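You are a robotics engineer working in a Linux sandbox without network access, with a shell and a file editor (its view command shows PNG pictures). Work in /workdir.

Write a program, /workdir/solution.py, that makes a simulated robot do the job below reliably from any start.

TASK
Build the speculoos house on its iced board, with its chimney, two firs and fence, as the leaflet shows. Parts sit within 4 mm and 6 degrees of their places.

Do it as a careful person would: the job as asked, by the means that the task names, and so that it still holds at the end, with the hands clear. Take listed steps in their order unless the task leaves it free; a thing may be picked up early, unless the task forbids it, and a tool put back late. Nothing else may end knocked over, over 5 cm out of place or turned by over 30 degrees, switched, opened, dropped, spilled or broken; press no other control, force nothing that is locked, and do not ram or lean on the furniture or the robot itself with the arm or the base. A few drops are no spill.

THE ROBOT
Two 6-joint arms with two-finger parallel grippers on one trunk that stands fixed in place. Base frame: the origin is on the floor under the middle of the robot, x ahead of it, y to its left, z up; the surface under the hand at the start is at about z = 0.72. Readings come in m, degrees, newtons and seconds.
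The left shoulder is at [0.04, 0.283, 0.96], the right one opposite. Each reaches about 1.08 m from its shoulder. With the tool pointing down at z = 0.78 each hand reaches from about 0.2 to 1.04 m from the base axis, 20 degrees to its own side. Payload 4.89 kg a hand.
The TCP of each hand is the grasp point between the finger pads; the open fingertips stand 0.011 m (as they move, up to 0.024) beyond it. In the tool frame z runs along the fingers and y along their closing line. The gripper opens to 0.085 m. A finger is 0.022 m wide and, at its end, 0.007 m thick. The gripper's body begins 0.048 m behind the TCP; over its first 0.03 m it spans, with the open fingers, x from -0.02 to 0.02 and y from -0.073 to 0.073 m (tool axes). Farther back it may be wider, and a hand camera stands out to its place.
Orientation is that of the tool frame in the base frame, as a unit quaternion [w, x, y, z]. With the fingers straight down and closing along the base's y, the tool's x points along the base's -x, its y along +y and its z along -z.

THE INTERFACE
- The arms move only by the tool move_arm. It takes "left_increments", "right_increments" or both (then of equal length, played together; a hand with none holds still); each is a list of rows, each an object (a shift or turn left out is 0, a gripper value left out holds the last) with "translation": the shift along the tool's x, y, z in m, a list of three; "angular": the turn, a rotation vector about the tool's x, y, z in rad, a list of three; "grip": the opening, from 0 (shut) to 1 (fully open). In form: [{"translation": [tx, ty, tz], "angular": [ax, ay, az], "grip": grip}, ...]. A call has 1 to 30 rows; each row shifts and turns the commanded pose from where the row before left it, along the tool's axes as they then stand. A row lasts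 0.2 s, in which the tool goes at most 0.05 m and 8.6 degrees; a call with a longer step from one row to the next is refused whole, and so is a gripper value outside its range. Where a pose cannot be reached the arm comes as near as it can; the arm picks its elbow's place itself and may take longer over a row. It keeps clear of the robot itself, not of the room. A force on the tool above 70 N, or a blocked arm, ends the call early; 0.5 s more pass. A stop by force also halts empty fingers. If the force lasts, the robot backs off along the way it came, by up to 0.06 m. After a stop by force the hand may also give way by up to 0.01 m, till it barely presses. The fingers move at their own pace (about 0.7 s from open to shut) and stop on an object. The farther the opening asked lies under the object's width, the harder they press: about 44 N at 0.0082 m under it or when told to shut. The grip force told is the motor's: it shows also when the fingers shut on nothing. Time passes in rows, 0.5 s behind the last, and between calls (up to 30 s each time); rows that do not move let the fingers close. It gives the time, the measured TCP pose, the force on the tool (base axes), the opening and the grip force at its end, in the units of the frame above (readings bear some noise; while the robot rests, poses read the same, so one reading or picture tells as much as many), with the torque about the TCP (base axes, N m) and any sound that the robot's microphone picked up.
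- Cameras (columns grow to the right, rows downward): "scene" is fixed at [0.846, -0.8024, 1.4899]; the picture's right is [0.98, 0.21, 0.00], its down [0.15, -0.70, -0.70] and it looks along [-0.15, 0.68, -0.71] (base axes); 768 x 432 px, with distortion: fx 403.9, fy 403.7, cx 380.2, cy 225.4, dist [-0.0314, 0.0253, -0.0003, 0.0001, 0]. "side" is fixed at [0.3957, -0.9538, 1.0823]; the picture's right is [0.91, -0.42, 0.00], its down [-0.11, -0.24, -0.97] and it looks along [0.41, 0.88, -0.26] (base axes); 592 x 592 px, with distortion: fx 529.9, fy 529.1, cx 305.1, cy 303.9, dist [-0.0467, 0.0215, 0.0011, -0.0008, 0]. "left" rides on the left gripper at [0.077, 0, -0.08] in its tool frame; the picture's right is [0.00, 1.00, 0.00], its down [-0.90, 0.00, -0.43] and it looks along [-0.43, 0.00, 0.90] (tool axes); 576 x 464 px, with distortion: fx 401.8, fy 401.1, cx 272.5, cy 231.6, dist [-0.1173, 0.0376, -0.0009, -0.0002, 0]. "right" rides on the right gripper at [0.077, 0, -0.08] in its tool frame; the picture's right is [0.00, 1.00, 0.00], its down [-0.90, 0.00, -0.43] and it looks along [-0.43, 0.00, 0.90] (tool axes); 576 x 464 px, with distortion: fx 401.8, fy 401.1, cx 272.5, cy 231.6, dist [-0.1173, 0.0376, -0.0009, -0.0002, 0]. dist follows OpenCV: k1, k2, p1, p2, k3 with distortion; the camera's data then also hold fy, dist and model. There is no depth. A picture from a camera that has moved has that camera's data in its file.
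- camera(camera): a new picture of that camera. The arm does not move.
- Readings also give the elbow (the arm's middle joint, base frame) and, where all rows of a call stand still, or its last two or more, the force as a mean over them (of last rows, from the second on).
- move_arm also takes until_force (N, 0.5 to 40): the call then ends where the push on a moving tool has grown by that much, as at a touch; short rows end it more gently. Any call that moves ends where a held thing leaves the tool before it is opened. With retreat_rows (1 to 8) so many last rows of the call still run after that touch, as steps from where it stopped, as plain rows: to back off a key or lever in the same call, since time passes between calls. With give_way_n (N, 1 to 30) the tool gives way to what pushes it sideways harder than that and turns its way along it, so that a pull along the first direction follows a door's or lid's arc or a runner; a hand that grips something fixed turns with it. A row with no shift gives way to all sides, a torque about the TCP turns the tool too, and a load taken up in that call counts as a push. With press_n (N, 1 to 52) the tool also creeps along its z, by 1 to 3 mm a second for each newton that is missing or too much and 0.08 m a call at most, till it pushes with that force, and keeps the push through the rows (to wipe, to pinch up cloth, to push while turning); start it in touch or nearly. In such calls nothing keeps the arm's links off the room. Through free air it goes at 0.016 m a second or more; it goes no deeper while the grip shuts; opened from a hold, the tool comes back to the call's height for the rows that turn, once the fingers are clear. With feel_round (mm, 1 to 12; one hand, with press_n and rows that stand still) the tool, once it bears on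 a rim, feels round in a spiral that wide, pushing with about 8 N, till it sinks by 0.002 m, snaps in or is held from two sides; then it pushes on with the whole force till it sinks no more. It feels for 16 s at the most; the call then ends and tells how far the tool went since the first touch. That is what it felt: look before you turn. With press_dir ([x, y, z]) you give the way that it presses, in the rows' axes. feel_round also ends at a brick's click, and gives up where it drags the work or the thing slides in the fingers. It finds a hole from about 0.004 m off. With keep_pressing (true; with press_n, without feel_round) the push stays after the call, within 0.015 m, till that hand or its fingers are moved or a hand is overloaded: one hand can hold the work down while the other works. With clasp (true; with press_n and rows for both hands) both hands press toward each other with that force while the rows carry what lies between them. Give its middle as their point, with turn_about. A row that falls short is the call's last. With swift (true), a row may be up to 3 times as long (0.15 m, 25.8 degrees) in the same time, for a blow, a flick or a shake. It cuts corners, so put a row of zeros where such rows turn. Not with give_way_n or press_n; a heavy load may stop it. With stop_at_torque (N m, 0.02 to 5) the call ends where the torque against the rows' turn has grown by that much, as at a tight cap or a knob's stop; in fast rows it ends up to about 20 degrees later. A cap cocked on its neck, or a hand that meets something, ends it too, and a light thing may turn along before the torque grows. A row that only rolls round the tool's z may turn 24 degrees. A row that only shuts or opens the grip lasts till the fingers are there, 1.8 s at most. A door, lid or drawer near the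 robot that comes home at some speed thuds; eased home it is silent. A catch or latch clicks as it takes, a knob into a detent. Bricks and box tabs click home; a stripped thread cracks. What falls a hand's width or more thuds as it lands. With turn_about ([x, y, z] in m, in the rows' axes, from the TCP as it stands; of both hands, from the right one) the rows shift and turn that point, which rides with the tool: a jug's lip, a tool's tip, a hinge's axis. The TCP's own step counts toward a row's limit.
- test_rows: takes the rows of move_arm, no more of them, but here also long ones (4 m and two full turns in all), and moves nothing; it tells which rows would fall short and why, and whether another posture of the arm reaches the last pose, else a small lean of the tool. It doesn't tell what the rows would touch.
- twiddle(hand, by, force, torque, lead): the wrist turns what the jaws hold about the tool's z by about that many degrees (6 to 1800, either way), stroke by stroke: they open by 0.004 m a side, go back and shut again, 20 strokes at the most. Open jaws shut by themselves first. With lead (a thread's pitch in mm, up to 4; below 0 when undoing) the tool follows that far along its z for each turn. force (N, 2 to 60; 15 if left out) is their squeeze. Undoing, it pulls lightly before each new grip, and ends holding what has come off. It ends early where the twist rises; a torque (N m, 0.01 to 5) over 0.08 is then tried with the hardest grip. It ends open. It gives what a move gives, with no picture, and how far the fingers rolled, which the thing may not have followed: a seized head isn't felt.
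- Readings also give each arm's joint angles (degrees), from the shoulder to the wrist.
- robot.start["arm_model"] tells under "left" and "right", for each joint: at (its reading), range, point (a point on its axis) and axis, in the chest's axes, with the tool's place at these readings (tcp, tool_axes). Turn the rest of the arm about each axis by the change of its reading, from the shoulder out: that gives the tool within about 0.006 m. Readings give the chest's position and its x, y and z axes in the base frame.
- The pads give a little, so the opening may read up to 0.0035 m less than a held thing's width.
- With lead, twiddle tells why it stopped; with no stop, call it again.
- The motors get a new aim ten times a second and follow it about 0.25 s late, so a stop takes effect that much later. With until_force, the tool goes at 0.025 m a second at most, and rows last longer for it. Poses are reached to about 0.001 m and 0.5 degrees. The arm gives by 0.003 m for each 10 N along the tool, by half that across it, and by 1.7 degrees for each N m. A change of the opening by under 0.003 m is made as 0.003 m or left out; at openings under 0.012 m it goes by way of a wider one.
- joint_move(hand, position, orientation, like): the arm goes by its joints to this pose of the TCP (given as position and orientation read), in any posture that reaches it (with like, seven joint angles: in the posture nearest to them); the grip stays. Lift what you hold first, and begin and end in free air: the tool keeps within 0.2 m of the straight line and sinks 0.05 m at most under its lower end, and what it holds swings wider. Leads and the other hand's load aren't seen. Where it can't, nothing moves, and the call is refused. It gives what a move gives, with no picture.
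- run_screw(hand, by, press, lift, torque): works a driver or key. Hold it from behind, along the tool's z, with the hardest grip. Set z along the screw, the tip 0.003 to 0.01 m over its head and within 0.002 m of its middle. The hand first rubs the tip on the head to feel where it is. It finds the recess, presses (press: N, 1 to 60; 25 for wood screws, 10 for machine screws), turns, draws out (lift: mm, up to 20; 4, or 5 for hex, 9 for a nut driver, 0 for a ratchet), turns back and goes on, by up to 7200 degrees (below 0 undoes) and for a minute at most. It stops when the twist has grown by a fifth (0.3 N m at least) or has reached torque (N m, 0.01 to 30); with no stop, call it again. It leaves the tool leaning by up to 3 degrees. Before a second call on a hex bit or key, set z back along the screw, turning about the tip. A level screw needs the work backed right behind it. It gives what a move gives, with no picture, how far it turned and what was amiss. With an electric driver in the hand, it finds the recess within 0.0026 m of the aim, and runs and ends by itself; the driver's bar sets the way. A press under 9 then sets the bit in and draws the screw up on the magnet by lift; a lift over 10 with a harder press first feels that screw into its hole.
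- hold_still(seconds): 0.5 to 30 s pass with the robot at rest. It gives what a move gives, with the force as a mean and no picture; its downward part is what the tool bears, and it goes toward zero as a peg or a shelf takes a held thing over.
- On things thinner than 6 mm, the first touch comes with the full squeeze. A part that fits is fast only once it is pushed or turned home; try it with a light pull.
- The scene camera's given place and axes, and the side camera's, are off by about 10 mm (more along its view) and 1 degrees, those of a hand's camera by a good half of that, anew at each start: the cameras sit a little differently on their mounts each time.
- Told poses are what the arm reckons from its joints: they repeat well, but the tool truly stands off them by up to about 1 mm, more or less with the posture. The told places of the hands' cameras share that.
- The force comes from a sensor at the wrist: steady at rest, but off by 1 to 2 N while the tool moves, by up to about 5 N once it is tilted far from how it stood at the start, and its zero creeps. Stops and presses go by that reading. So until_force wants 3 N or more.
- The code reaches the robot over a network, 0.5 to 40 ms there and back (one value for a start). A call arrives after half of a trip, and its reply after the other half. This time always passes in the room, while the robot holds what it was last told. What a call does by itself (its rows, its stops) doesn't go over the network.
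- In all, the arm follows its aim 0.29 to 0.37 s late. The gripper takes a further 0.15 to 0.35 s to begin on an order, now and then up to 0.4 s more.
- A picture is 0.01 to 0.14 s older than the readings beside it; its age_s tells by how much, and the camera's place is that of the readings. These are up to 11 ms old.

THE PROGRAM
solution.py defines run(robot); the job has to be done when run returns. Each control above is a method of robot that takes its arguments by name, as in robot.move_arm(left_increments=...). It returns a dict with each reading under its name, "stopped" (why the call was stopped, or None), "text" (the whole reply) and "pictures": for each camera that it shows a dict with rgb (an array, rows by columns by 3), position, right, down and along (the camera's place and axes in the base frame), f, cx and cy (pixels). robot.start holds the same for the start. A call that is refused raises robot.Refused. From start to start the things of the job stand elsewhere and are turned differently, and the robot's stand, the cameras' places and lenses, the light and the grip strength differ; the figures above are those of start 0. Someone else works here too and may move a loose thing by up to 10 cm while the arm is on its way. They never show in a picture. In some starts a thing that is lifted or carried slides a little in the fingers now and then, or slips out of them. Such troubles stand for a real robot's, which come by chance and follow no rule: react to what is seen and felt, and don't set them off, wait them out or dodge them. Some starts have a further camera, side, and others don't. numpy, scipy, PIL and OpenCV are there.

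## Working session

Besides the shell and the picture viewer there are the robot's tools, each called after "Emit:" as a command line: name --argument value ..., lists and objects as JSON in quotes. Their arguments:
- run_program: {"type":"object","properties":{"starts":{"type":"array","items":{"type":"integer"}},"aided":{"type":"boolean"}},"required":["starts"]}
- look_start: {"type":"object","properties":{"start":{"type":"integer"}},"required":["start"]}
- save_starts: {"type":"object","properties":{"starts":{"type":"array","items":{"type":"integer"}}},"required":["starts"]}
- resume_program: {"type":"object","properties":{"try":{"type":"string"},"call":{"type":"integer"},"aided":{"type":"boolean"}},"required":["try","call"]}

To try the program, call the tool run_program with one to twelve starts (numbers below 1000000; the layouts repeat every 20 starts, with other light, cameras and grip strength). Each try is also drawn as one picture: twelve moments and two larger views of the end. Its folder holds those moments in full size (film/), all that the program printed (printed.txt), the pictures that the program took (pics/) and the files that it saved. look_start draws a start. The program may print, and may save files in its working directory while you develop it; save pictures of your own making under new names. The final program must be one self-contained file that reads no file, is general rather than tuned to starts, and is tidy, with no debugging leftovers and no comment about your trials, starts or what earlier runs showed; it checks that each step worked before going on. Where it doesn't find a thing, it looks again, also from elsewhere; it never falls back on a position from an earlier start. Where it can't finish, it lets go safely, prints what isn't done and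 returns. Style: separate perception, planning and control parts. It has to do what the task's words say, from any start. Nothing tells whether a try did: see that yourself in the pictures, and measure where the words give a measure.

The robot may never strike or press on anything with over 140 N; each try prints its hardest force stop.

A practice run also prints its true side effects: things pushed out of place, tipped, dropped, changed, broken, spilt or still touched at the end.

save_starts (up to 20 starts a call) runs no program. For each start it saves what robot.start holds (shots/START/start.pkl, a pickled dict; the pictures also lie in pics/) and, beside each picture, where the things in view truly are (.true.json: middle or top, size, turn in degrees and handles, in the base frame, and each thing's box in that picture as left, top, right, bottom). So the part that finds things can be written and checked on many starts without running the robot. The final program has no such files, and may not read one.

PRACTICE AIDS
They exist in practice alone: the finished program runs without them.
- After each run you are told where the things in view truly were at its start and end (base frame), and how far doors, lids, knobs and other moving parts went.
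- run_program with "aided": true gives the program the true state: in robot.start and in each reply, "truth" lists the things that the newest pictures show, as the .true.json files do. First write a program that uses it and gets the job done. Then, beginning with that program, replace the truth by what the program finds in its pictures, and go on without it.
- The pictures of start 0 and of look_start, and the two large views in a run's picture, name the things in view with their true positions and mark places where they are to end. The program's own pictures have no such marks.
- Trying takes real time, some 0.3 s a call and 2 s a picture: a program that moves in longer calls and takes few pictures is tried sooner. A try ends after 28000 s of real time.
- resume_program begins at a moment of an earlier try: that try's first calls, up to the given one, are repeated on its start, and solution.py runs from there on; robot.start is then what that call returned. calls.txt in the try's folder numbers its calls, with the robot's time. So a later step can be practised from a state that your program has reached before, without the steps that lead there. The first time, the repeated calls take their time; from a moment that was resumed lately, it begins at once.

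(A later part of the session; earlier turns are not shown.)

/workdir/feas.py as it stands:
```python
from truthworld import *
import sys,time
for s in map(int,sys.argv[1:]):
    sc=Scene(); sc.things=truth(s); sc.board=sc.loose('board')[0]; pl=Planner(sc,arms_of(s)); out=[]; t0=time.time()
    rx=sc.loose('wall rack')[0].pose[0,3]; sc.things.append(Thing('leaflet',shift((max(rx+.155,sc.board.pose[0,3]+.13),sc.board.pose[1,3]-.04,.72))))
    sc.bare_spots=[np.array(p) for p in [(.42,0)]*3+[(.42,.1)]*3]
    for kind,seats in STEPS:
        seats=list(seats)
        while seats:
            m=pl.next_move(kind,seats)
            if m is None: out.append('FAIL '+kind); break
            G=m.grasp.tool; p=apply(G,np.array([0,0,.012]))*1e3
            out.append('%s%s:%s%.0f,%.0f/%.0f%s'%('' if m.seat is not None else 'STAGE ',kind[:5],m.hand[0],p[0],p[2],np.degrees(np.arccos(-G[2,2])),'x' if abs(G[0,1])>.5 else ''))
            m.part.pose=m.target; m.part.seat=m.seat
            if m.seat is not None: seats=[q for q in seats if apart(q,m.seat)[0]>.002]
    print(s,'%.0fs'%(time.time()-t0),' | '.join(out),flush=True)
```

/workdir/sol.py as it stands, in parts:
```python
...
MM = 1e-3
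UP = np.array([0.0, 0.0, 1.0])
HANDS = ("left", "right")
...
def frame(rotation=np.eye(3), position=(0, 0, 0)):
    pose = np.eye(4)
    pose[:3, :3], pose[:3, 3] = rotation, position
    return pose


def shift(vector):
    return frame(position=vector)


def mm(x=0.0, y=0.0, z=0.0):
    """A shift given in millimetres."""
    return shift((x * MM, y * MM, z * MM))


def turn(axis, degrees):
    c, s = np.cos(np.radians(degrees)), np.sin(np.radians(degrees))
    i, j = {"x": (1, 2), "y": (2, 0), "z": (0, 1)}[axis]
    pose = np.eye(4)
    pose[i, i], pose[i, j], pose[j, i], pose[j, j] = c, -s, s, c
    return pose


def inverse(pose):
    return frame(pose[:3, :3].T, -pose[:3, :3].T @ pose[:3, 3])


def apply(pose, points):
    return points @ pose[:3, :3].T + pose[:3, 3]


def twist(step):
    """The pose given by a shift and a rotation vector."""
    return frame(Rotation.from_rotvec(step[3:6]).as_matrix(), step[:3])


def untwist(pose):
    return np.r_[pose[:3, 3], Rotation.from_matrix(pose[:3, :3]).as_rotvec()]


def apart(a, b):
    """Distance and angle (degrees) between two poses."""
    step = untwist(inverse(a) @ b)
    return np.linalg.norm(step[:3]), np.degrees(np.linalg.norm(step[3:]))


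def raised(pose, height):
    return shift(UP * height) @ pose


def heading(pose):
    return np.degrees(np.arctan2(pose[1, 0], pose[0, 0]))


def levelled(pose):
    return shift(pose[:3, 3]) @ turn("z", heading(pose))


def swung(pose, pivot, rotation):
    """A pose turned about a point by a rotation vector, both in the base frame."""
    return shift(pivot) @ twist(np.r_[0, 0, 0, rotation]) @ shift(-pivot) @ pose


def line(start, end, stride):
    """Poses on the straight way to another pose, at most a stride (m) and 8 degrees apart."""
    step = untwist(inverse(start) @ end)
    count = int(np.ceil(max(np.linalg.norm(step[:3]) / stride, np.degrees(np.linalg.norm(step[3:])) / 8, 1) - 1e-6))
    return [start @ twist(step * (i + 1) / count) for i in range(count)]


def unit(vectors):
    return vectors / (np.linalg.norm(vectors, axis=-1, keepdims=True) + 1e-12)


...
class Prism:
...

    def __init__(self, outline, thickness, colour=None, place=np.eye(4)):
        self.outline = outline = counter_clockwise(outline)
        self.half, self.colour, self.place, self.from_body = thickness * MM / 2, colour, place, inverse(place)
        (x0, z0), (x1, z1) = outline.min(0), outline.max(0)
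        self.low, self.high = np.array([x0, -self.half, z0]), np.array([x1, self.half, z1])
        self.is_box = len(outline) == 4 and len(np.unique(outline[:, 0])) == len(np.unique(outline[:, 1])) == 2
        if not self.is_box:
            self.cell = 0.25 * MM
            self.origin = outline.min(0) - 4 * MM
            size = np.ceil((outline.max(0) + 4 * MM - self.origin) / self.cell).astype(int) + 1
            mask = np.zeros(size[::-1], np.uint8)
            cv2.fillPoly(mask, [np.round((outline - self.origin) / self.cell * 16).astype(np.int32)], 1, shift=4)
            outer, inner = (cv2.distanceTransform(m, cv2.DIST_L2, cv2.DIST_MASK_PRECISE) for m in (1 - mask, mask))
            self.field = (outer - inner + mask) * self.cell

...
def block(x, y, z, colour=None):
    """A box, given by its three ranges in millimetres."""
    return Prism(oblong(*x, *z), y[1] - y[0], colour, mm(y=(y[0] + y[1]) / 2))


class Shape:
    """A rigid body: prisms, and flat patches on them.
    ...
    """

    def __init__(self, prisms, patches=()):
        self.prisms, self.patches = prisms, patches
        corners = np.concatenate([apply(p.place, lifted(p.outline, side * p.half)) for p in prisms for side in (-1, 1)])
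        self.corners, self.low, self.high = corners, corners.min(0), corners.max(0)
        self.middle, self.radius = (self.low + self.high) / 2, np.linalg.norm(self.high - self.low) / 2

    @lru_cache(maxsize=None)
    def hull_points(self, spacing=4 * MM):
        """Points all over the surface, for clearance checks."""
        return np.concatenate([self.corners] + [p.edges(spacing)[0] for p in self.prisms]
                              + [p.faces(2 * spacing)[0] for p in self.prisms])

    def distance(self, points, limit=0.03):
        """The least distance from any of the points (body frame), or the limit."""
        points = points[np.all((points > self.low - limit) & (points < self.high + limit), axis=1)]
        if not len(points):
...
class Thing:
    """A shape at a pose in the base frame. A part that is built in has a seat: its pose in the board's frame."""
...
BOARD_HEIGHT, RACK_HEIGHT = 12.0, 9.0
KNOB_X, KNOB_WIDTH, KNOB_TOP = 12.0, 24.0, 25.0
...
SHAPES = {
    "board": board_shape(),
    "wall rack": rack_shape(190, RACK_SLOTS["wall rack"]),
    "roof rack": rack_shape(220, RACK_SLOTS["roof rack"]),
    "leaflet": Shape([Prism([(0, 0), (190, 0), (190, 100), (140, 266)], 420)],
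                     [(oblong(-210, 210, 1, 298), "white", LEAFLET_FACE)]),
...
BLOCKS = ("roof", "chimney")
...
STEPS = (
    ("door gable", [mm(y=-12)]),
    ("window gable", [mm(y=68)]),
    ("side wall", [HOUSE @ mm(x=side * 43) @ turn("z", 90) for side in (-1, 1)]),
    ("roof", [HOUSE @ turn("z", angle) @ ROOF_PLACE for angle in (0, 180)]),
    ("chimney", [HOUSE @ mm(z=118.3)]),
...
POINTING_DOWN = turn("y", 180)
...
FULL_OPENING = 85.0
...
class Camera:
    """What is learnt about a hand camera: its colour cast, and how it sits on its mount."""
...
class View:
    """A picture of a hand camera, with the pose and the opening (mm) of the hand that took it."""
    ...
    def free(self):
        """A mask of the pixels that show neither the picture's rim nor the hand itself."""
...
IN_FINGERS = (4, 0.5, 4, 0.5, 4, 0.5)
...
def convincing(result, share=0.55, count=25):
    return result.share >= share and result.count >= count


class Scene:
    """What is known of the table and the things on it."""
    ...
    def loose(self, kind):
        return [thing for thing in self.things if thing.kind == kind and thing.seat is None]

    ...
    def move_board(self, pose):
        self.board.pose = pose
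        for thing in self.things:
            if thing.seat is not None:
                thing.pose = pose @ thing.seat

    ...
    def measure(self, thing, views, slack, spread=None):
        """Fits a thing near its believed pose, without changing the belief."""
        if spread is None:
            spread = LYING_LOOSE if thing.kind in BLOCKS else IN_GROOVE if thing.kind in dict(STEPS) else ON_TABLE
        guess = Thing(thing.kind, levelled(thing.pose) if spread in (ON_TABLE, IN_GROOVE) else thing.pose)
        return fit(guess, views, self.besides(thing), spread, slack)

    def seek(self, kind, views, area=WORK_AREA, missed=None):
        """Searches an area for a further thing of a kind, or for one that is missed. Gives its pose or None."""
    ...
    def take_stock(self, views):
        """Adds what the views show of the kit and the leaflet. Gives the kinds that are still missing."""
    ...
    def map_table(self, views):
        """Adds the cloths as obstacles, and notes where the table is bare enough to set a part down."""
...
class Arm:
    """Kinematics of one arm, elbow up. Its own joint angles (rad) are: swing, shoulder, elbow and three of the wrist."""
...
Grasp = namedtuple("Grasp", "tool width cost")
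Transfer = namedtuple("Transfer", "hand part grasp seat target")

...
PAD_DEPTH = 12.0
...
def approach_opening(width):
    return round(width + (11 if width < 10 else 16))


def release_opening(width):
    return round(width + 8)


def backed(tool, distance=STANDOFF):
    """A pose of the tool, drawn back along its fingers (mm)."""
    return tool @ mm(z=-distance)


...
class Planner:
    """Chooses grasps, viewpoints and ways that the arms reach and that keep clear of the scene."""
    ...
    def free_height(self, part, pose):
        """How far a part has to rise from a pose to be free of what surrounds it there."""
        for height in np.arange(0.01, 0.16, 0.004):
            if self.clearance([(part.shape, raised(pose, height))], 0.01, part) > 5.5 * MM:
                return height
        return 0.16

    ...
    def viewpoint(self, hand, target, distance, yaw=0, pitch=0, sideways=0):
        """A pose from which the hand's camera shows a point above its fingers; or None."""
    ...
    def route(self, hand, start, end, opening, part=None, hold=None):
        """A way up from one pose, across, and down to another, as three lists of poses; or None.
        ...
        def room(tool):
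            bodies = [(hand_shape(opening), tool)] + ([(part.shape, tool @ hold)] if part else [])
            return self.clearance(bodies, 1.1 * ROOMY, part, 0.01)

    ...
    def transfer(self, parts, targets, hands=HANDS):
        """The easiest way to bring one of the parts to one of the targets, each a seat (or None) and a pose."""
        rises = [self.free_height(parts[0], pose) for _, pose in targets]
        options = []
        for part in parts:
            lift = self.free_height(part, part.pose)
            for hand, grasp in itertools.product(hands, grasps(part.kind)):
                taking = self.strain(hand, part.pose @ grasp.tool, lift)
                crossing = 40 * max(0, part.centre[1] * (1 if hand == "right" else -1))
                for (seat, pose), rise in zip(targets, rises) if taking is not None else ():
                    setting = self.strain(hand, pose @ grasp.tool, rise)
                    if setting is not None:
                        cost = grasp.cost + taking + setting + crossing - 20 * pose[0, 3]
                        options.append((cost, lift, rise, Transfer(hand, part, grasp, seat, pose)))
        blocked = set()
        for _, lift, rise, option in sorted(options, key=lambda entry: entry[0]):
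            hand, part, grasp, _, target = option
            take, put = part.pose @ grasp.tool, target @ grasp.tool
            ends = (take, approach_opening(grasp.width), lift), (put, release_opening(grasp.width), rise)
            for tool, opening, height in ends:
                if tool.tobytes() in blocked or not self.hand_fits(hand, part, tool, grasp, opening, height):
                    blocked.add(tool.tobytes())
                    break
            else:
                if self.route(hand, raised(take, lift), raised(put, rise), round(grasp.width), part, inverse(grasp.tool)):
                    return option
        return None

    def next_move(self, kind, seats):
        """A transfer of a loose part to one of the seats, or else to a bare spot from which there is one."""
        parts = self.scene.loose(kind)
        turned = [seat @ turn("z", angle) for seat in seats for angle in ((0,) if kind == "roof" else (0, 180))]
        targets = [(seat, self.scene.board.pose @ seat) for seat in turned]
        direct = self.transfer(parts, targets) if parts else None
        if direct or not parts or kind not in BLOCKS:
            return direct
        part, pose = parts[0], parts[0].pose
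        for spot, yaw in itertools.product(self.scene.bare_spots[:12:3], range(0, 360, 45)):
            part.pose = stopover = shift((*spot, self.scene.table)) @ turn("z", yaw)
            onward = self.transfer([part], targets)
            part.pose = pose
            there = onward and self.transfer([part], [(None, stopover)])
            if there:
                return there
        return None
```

```bash
cd /workdir
python3 - <<'E'
s=open('src/60_plan.py').read()
s=s.replace('"hand part grasp seat target"','"hand part grasp seat target cost"')
s=s.replace('''                        options.append((cost, lift, rise, Transfer(hand, part, grasp, seat, pose)))''','''                        options.append((Transfer(hand, part, grasp, seat, pose, cost), lift, rise))''')
s=s.replace('''        for _, lift, rise, option in sorted(options, key=lambda entry: entry[0]):
            hand, part, grasp, _, target = option
''','''        for option, lift, rise in sorted(options, key=lambda entry: entry[0].cost):
            hand, part, grasp, _, target, _ = option
''')
a=s.index('    def next_move')
s=s[:a]+'''    def seatings(self, kind, seat):
        """The targets for a seat: all parts but the roof halves fit it either way round."""
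        turned = [seat @ turn("z", angle) for angle in ((0,) if kind == "roof" else (0, 180))]
        return [(pose, self.scene.board.pose @ pose) for pose in turned]

    def next_move(self, kind, seats):
        """The transfer to the hardest of the seats, while there is a choice of parts; or else one to a stopover."""
        parts = self.scene.loose(kind)
        direct = [move for seat in seats if parts for move in [self.transfer(parts, self.seatings(kind, seat))] if move]
        if direct or not parts or kind not in BLOCKS:
            return max(direct, key=lambda move: move.cost, default=None)
        part, pose = parts[0], parts[0].pose
        for spot, yaw in itertools.product(self.scene.bare_spots[:12:3], range(0, 360, 45)):
            part.pose = stopover = shift((*spot, self.scene.table)) @ turn("z", yaw)
            onward = self.transfer([part], self.seatings(kind, seats[0]))
            part.pose = pose
            there = onward and self.transfer([part], [(None, stopover)])
            if there:
                return there
        return None
'''
open('src/60_plan.py','w').write(s)
E
cat > src/70_control.py <<'E'


# ======================================================================================================================
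# Control
# ======================================================================================================================

class Setback(Exception):
    """A step did not go as planned."""


class Hand:
    """Moves one hand, works its fingers and takes its pictures."""

    TOUCH = 5.0

    def __init__(self, robot, name):
        self.robot, self.name, self.reading, self.camera = robot, name, robot.start, Camera()

    @property
    def pose(self):
        w, x, y, z = self.reading[f"{self.name}_orientation"]
        return frame(Rotation.from_quat([x, y, z, w]).as_matrix(), self.reading[f"{self.name}_position"])

    @property
    def opening(self):
        return self.reading[f"{self.name}_gripper_width"] / MM

    @property
    def squeeze(self):
        return self.reading[f"{self.name}_gripper_force"]

    @property
    def force(self):
        return np.array(self.reading[f"{self.name}_contact_force"])

    def look(self):
        picture = self.robot.camera(camera=self.name)["pictures"][self.name]
        return View(picture, self.camera, self.pose, self.opening)

    def send(self, rows, **options):
        """Plays rows, and gives the reason if they were cut short."""
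        for first in range(0, len(rows), 30):
            self.reading = self.robot.move_arm(**{f"{self.name}_increments": rows[first:first + 30]}, **options)
            if self.reading["stopped"]:
                return self.reading["stopped"]
        return None

    def rest(self):
        """Waits until the arm stands still."""
        for _ in range(8):
            before, self.reading = self.pose, self.robot.hold_still(seconds=0.5)
            distance, angle = apart(before, self.pose)
            if distance < 0.3 * MM and angle < 0.15:
                break

    def follow(self, poses, **options):
        """Goes through poses and comes to rest. Gives the reason if it was stopped on the way."""
        if not poses:
            return None
        steps = [untwist(inverse(a) @ b) for a, b in zip([self.pose] + poses, poses)]
        stopped = self.send([{"translation": s[:3].tolist(), "angular": s[3:].tolist()} for s in steps], **options)
        distance, angle = apart(self.pose, poses[-1])
        if stopped or distance > 1.2 * MM or angle > 0.6:
            self.rest()
        return stopped

    def go(self, corners, stride):
        """Goes straight from pose to pose through free air."""
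        stopped = self.follow([pose for a, b in zip([self.pose] + corners, corners) for pose in line(a, b, stride)])
        if stopped:
            raise Setback(f"the {self.name} hand was stopped: {stopped}")

    def align(self, pose, point):
        """Goes to a pose, and corrects until a point of the tool's frame is where it should be."""
        for _ in range(4):
            self.go([pose], 0.015)
            if np.linalg.norm(apply(self.pose, point) - apply(pose, point)) < 0.7 * MM:
                break

    def feel_toward(self, pose, creep=0.0, touch=TOUCH):
        """Goes slowly toward a pose, the last stretch more slowly still. Tells whether it touched something."""
        start = self.pose
        distance = apart(start, pose)[0]
        if 0 < creep < distance - 2 * MM:
            nearly = start @ twist(untwist(inverse(start) @ pose) * (1 - creep / distance))
            poses = line(start, nearly, 2.5 * MM) + line(nearly, pose, 1 * MM)
        else:
            poses = line(start, pose, (1 if creep else 2.5) * MM)
        return bool(self.follow(poses, until_force=touch))

    def set_opening(self, opening):
        self.send([{"grip": float(np.clip(opening / FULL_OPENING, 0, 1))}])

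    def grip(self, width):
        """Closes on a part of a width (mm), gently enough for biscuit. Tells whether it holds something."""
        for bite in (1.8, 2.3) if width < 10 else (3.5, 4.5):
            self.set_opening(width + 1.5)
            self.set_opening(width - bite)
            if self.squeeze > 3:
                return abs(self.opening - width) < 4
        return False

    @property
    def is_holding(self):
        return self.squeeze > 1.5
E
cat > src/80_job.py <<'E'


# ======================================================================================================================
# The job
# ======================================================================================================================

PARKED = {hand: shift((0.42, side * 0.5, 1.12)) @ POINTING_DOWN for hand, side in (("left", 1), ("right", -1))}
OVERVIEWS = {"left": [(0.70, 0.16), (0.52, 0.10), (0.86, 0.14)], "right": [(0.70, -0.26), (0.52, -0.30), (0.86, -0.32)]}
CALIBRATION_ATTITUDES = [(-90, 0, 0), (-45, 22, -18), (0, -12, 0), (0, 32, 0), (45, 22, 18), (90, 0, 0)]
GOOD_ENOUGH = (3.0 * MM, 4.0)


class Builder:
    """Surveys the table, and then takes, carries, sets and checks one part after the other."""

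    def __init__(self, robot):
        chest = np.array(robot.start["chest position"])
        self.hands = {name: Hand(robot, name) for name in HANDS}
        self.scene = Scene()
        self.planner = Planner(self.scene, {name: Arm(robot.start["arm_model"][name], chest) for name in HANDS})
        self.part = self.hold = None

    # Getting about

    def travel(self, hand, end):
        """Brings a hand, with whatever it carries, over the scene to a pose."""
        way = self.planner.route(hand.name, hand.pose, end, round(hand.opening), self.part, self.hold)
        if way is None:
            raise Setback("there is no clear way")
        for leg, stride in zip(way, (0.03, 0.049, 0.026)):
            hand.go(leg, stride)

    def use(self, name):
        """One hand, after the other has made room."""
        for other in self.hands.values():
            if other.name != name and apart(other.pose, PARKED[other.name])[0] > 0.03:
                self.travel(other, PARKED[other.name])
        return self.hands[name]

    def view_of(self, hand, target, distance, attitude=(0, 0, 0)):
        """A view of a point, in a list that is empty if the hand cannot get there."""
        for farther in (0, 0.05, 0.1):
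            tool = self.planner.viewpoint(hand.name, np.array(target), distance + farther, *attitude)
            if tool is not None:
                self.travel(hand, tool)
                return [hand.look()]
        return []

    # Survey

    def overview(self, number):
        views = []
        for name in HANDS:
            views += self.view_of(self.use(name), (*OVERVIEWS[name][number], self.scene.table), 0.52, (0, 16, 0))
        return views

    def survey(self):
        """Finds everything, and learns on the board how the cameras sit."""
        scene = self.scene
        unknown = Thing("unknown", shift(UP * scene.table), Shape([block((300, 1300), (-800, 800), (0, 135))]))
        scene.things.append(unknown)
        for hand in self.hands.values():
            hand.go([raised(hand.pose, max(0.0, 1.06 - hand.pose[2, 3]))], 0.04)
        views, spare = self.overview(0), [1, 2]
        scene.things.remove(unknown)
        while (pose := scene.seek("board", views)) is None:
            if not spare:
                raise Setback("the board was not found")
            views += self.overview(spare.pop(0))
        scene.board = Thing("board", pose)
        for name in reversed(HANDS):
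            scene.things.append(unknown)
            close = [view for attitude in CALIBRATION_ATTITUDES
                     for view in self.view_of(self.use(name), scene.board.pose[:3, 3], 0.31, attitude)]
            scene.things.remove(unknown)
            views += close
            self.calibrate(close)
        scene.things.append(scene.board)
        while missing := scene.take_stock(views):
            if not spare:
                if missing != ["leaflet"]:
                    print("Not found:", ", ".join(missing))
                break
            views += self.overview(spare.pop(0))
        scene.map_table(views)

    def calibrate(self, views):
        scene = self.scene
        results = []
        for angle in (0, 180):
            guess = Thing("board", levelled(scene.board.pose) @ turn("z", angle))
            results.append(fit(guess, views, [], (10, 10, 3, 0.1, 0.1, 4), 12 * MM, calibrate=True))
        best = max(results, key=lambda result: result.count)
        result = fit(Thing("board", levelled(best.pose)), views, [], (10, 10, 3, 0.1, 0.1, 4), 3 * MM, calibrate=True)
        if not convincing(result, 0.7, 500):
            raise Setback("a camera could not be calibrated")
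        scene.board.pose, scene.table = result.pose, result.pose[2, 3] - BOARD_HEIGHT * MM

    # Keeping track

    def confirm(self, hand, thing, views, slack):
        """Measures a thing again. If it is not where it was, looks for it and gives up the present attempt."""
        result = self.scene.measure(thing, views, slack)
        found = convincing(result)
        pose = result.pose if found else self.find_again(hand, thing, views)
        if thing is self.scene.board:
            self.scene.move_board(pose)
        else:
            thing.pose = pose
        if not found:
            raise Setback(f"the {thing.kind} had moved")

    def find_again(self, hand, thing, views):
        raise Setback(f"the {thing.kind} is lost")

    def feel_for_load(self, hand):
        if not hand.is_holding:
            raise Setback(f"the {self.part.kind} fell")

    def check_hold(self, hand, view):
        """Measures how the part now sits in the fingers."""
        self.feel_for_load(hand)
        self.part.pose = hand.pose @ self.hold
        crosswise = abs(self.hold[1, 0]) > 0.7
        spread = np.array(IN_FINGERS)[[1, 0, 2, 4, 3, 5] if crosswise else slice(None)]
        result = fit(self.part, [view], [], spread, 4 * MM)
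        if convincing(result):
            self.part.pose, self.hold = result.pose, inverse(hand.pose) @ result.pose

    # One part

    def take(self, hand, part, grasp):
        """Grips a part and lifts it free."""
        hand.set_opening(approach_opening(grasp.width))
        self.travel(hand, backed(part.pose @ grasp.tool))
        self.confirm(hand, part, [hand.look()], 6 * MM)
        tool = part.pose @ grasp.tool
        hand.align(backed(tool), np.array([0, 0, 0.02]))
        if hand.feel_toward(tool) and apart(hand.pose, tool)[0] > 3 * MM:
            hand.go([backed(tool)], 0.01)
            raise Setback(f"the fingers met something at the {part.kind}")
        if not hand.grip(grasp.width):
            hand.set_opening(approach_opening(grasp.width))
            hand.go([backed(tool)], 0.01)
            raise Setback(f"the fingers missed the {part.kind}")
        lift = self.planner.free_height(part, part.pose)
        self.part, self.hold = part, between_pads(inverse(hand.pose) @ part.pose)
        self.check_hold(hand, hand.look())
        hand.go([raised(hand.pose, lift)], 0.008)

    def set_down(self, hand, move):
        """Carries the held part to its target, lowers it into place and lets go."""
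        scene, part = self.scene, self.part

        def target():
            if move.seat is None:
                return move.target
            return scene.board.pose @ move.seat @ mm(x=-1.0 if part.kind == "roof" else 0)
        rise = self.planner.free_height(part, target())
        self.travel(hand, raised(target() @ inverse(self.hold), rise))
        view = hand.look()
        self.check_hold(hand, view)
        if move.seat is not None:
            self.confirm(hand, scene.board, [view], 6 * MM)
        hand.align(raised(target() @ inverse(self.hold), rise), self.hold[:3, 3])
        self.lower(hand, target() @ inverse(self.hold))
        self.check_hold(hand, hand.look())
        hand.set_opening(release_opening(move.grasp.width))
        part.pose, part.seat, self.part, self.hold = target(), move.seat, None, None
        hand.go([backed(hand.pose)], 0.01)
        view = hand.look()
        scene.measure(part, [view], 4 * MM)

    def lower(self, hand, tool):
        """Lowers the held part until it stands at the pose, easing it past the edges that it meets."""
        idle, aside = hand.force, np.zeros(3)
        for attempt in range(7):
            hand.feel_toward(shift(aside) @ raised(tool, -3 * MM), 16 * MM)
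            self.feel_for_load(hand)
            if hand.pose[2, 3] - tool[2, 3] < 2.5 * MM:
                return
            push = (hand.force - idle) * (1, 1, 0)
            around = turn("z", 135 * attempt)[:3, 0]
            aside = aside + 0.9 * MM * unit(push) if np.linalg.norm(push) > 0.8 else 1.3 * MM * around
            hand.go([shift(aside) @ raised(tool, hand.pose[2, 3] - tool[2, 3] + 4 * MM)], 0.005)
        raise Setback(f"the {self.part.kind} did not go in")

    def build(self):
        self.survey()
        for kind, seats in STEPS:
            while open_seats := [seat for seat in seats if not self.is_taken(kind, seat)]:
                move = self.planner.next_move(kind, open_seats)
                if move is None:
                    raise Setback(f"no hand can bring a {kind} to its place")
                hand = self.use(move.hand)
                self.take(hand, move.part, move.grasp)
                self.set_down(hand, move)
        self.use(None)

    def is_taken(self, kind, seat):
        return any(t.kind == kind and t.seat is not None and apart(t.seat, seat)[0] < MM for t in self.scene.things)


def run(robot):
    try:
        Builder(robot).build()
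    except Setback as setback:
        print("Not done:", setback)
E
python3 - <<'E'
s=open('src/60_plan.py').read()
s=s.replace('''@lru_cache(maxsize=None)
def grasps''','''def between_pads(hold):
    """A part's pose in the tool's frame, once the pads have squared and centred it."""
    normal = hold[:3, np.argmax(np.abs(hold[1, :2]))]
    hold = swung(hold, np.array([0, 0, PAD_DEPTH * MM]), np.cross(normal, (0, np.sign(normal[1]), 0)))
    middles = np.array([(0, 0, 0), (KNOB_X * MM, 0, 0)])
    return shift((0, -min(apply(hold, middles)[:, 1], key=abs), 0)) @ hold


@lru_cache(maxsize=None)
def grasps''')
open('src/60_plan.py','w').write(s)
E
mkdir -p dev; cat > dev/99_dev.py <<'E'


# ---- development logging (not part of the final program)
import pickle as _pk, time as _time, traceback as _tb
_LOG = []; _B = [None]; _R = [None]
def _p(p): return '%s y%.1f t%s' % (np.round(p[:3, 3] * 1e3, 1), heading(p), np.degrees(np.arcsin(p[2, :2])).round(1))
def _d(a, b):
    s = untwist(inverse(a) @ b); return '%s %s' % (np.round(s[:3] * 1e3, 1), np.degrees(s[3:]).round(1))
def _say(*a): print('%6.1f' % _R[0].get('time_s', 0), *a)
_look = Hand.look
def _look2(self):
    v = _look(self); b = _B[0]
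    _LOG.append(dict(hand=self.name, tool=self.pose, opening=self.opening, told=v.told, focal=v.focal, centre=v.centre, dist=v.distortion, mount=self.camera.mount, cast=self.camera.cast,
        things=[(t.kind, t.pose, t.seat) for t in b.scene.things if t.kind in SHAPES], held=b.part and (b.part.kind, b.hold), table=b.scene.table, truth=_R[0].get('truth')))
    v.number = len(_LOG) - 1
    return v
Hand.look = _look2
_fit = fit
def fit(thing, views, others, spread, slack, calibrate=False):
    r = _fit(thing, views, others, spread, slack, calibrate)
    b = _B[0]
    _say('   fit', ('HELD ' if b.part is thing else '') + thing.kind, [getattr(v, 'number', -1) for v in views], _d(thing.pose, r.pose), '%.2f %d' % r[1:], (_p(r.pose), _d(np.eye(4), views[0].camera.mount)) if calibrate else '')
    return r
class _Spy:
    def __init__(s, r): s.r = r; s.start = r.start; s.Refused = r.Refused; _R[0] = dict(r.start)
    def __getattr__(s, n):
        f = getattr(s.r, n)
        def g(**k):
            o = f(**k); _R[0].update(o)
            for l in o.get('text', '').split('\n'):
                if 'heard' in l: _say('   !!', l)
            if o.get('stopped'): _say('   stop', o['stopped'][:90])
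            return o
        return g
def _wrap(cls, name, before=None, after=None):
    f = getattr(cls, name)
    def g(self, *a, **k):
        if before: before(self, *a, **k)
        r = f(self, *a, **k)
        if after: after(self, r, *a, **k)
        return r
    setattr(cls, name, g)
_wrap(Builder, '__init__', lambda s, *a: _B.__setitem__(0, s))
_wrap(Builder, 'take', lambda s, h, p, g: _say('TAKE', p.kind, h.name, _p(p.pose), 'spot', np.round(apply(g.tool, np.array([0, 0, .012])) * 1e3), 'lean %.0f' % np.degrees(np.arccos(-g.tool[2, 2]))))
_wrap(Builder, 'survey', None, lambda s, r: [_say(t.kind, _p(t.pose), np.round(t.shape.middle, 2) if t.kind == 'cloth' else '') for t in s.scene.things] + [_say('bare', np.round(s.scene.bare_spots[:12:3], 2).tolist())])
_wrap(Hand, 'grip', None, lambda s, r, w: _say('   grip', r, '%.1f mm %.1f N' % (s.opening, s.squeeze)))
_F0 = [0]
_wrap(Hand, 'feel_toward', lambda s, *a, **k: _F0.__setitem__(0, s.force), lambda s, r, p, *a, **k: _say('   felt', r, 'off', np.round((s.pose - p)[:3, 3] * 1e3, 1), 'dF', np.round(s.force - _F0[0], 1), 'sq %.1f' % s.squeeze))
_init = Setback.__init__
Setback.__init__ = lambda s, *a: (_say('SETBACK', type(s).__name__, *a), _init(s, *a))[1]
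_run = run
def run(robot):
    np.set_printoptions(suppress=True, linewidth=200)
    import io, contextlib
    out = io.StringIO(); t = _time.process_time()
    with contextlib.redirect_stdout(out):
        try: _run(_Spy(robot))
        except BaseException: print(_tb.format_exc())
    text = out.getvalue(); open('trace.txt', 'w').write(text); _pk.dump(_LOG, open('log.pkl', 'wb'))
    keep = [l[:150] for l in text.split('\n') if l and (not l[:6].strip().replace('.', '').isdigit() or 'SETBACK' in l or '!!' in l)]
    print('\n'.join(keep[-14:])); print('cpu %.0f s, robot %.0f s, %d pictures' % (_time.process_time() - t, _R[0]['time_s'], len(_LOG)))
E
cat > build.sh <<'E'
cat src/*.py > sol.py
if [ "$1" = final ]; then cp sol.py solution.py; elif [ "$1" = dev ]; then cat sol.py dev/99_dev.py > solution.py; fi
E
sh build.sh dev; export OMP_NUM_THREADS=1; python3 feas.py 17 7 11; python3 -m pyflakes sol.py 2>&1 | head
```

```text
17 7s door :l0,100/20 | windo:l0,100/50 | side :r-14,58/20 | side :l14,58/20 | roof:r12,24/30x | roof:r12,22/0 | chimn:r0,32/20 | forke:r0,56/10 | forke:r0,56/0 | point:r-18,52/0 | point:r18,52/0 | fence:r18,30/0 | fence:l-18,30/0
7 6s door :l0,100/0 | windo:l0,100/0 | side :l0,58/0 | side :l0,58/0 | roof:r12,24/30x | roof:r12,22/0 | chimn:r0,32/0 | forke:r0,56/10 | forke:r0,56/0 | point:r20,46/10 | point:r18,52/0 | fence:l18,30/0 | fence:l-18,30/0
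11 6s door :l0,100/0 | windo:l0,100/40 | side :r0,58/10 | side :l0,58/10 | roof:r12,24/30 | roof:r12,22/0 | chimn:r0,32/0 | forke:r0,56/0 | forke:r0,56/0 | point:r-18,52/0 | point:r18,52/0 | fence:l-18,30/0 | fence:l18,30/0
python3.13: No module named pyflakes
```

```bash
cd /workdir; ls; wc -l src/*.py dev/*.py; cat build.sh
```

```text
body.py
body_assembly1.py
build.sh
cal0.py
cal0_left.npy
cal0_right.npy
col0.py
col1.py
dbg.py
dev
f1.txt
f2.txt
feas.py
m1.py
mont.py
pics
runs
shots
sol.py
solution.py
src
start0
t1.py
t2.py
t3.py
t4.py
t_arm.py
tools.py
truthworld.py
v
xlib.py
   17 src/00_head.py
  235 src/10_geometry.py
  129 src/20_kit.py
  104 src/30_views.py
  111 src/35_fit.py
   82 src/40_search.py
  117 src/45_scene.py
   71 src/50_arm.py
  198 src/60_plan.py
  105 src/70_control.py
  208 src/80_job.py
   61 dev/99_dev.py
 1438 total
cat src/*.py > sol.py
if [ "$1" = final ]; then cp sol.py solution.py; elif [ "$1" = dev ]; then cat sol.py dev/99_dev.py > solution.py; fi
```

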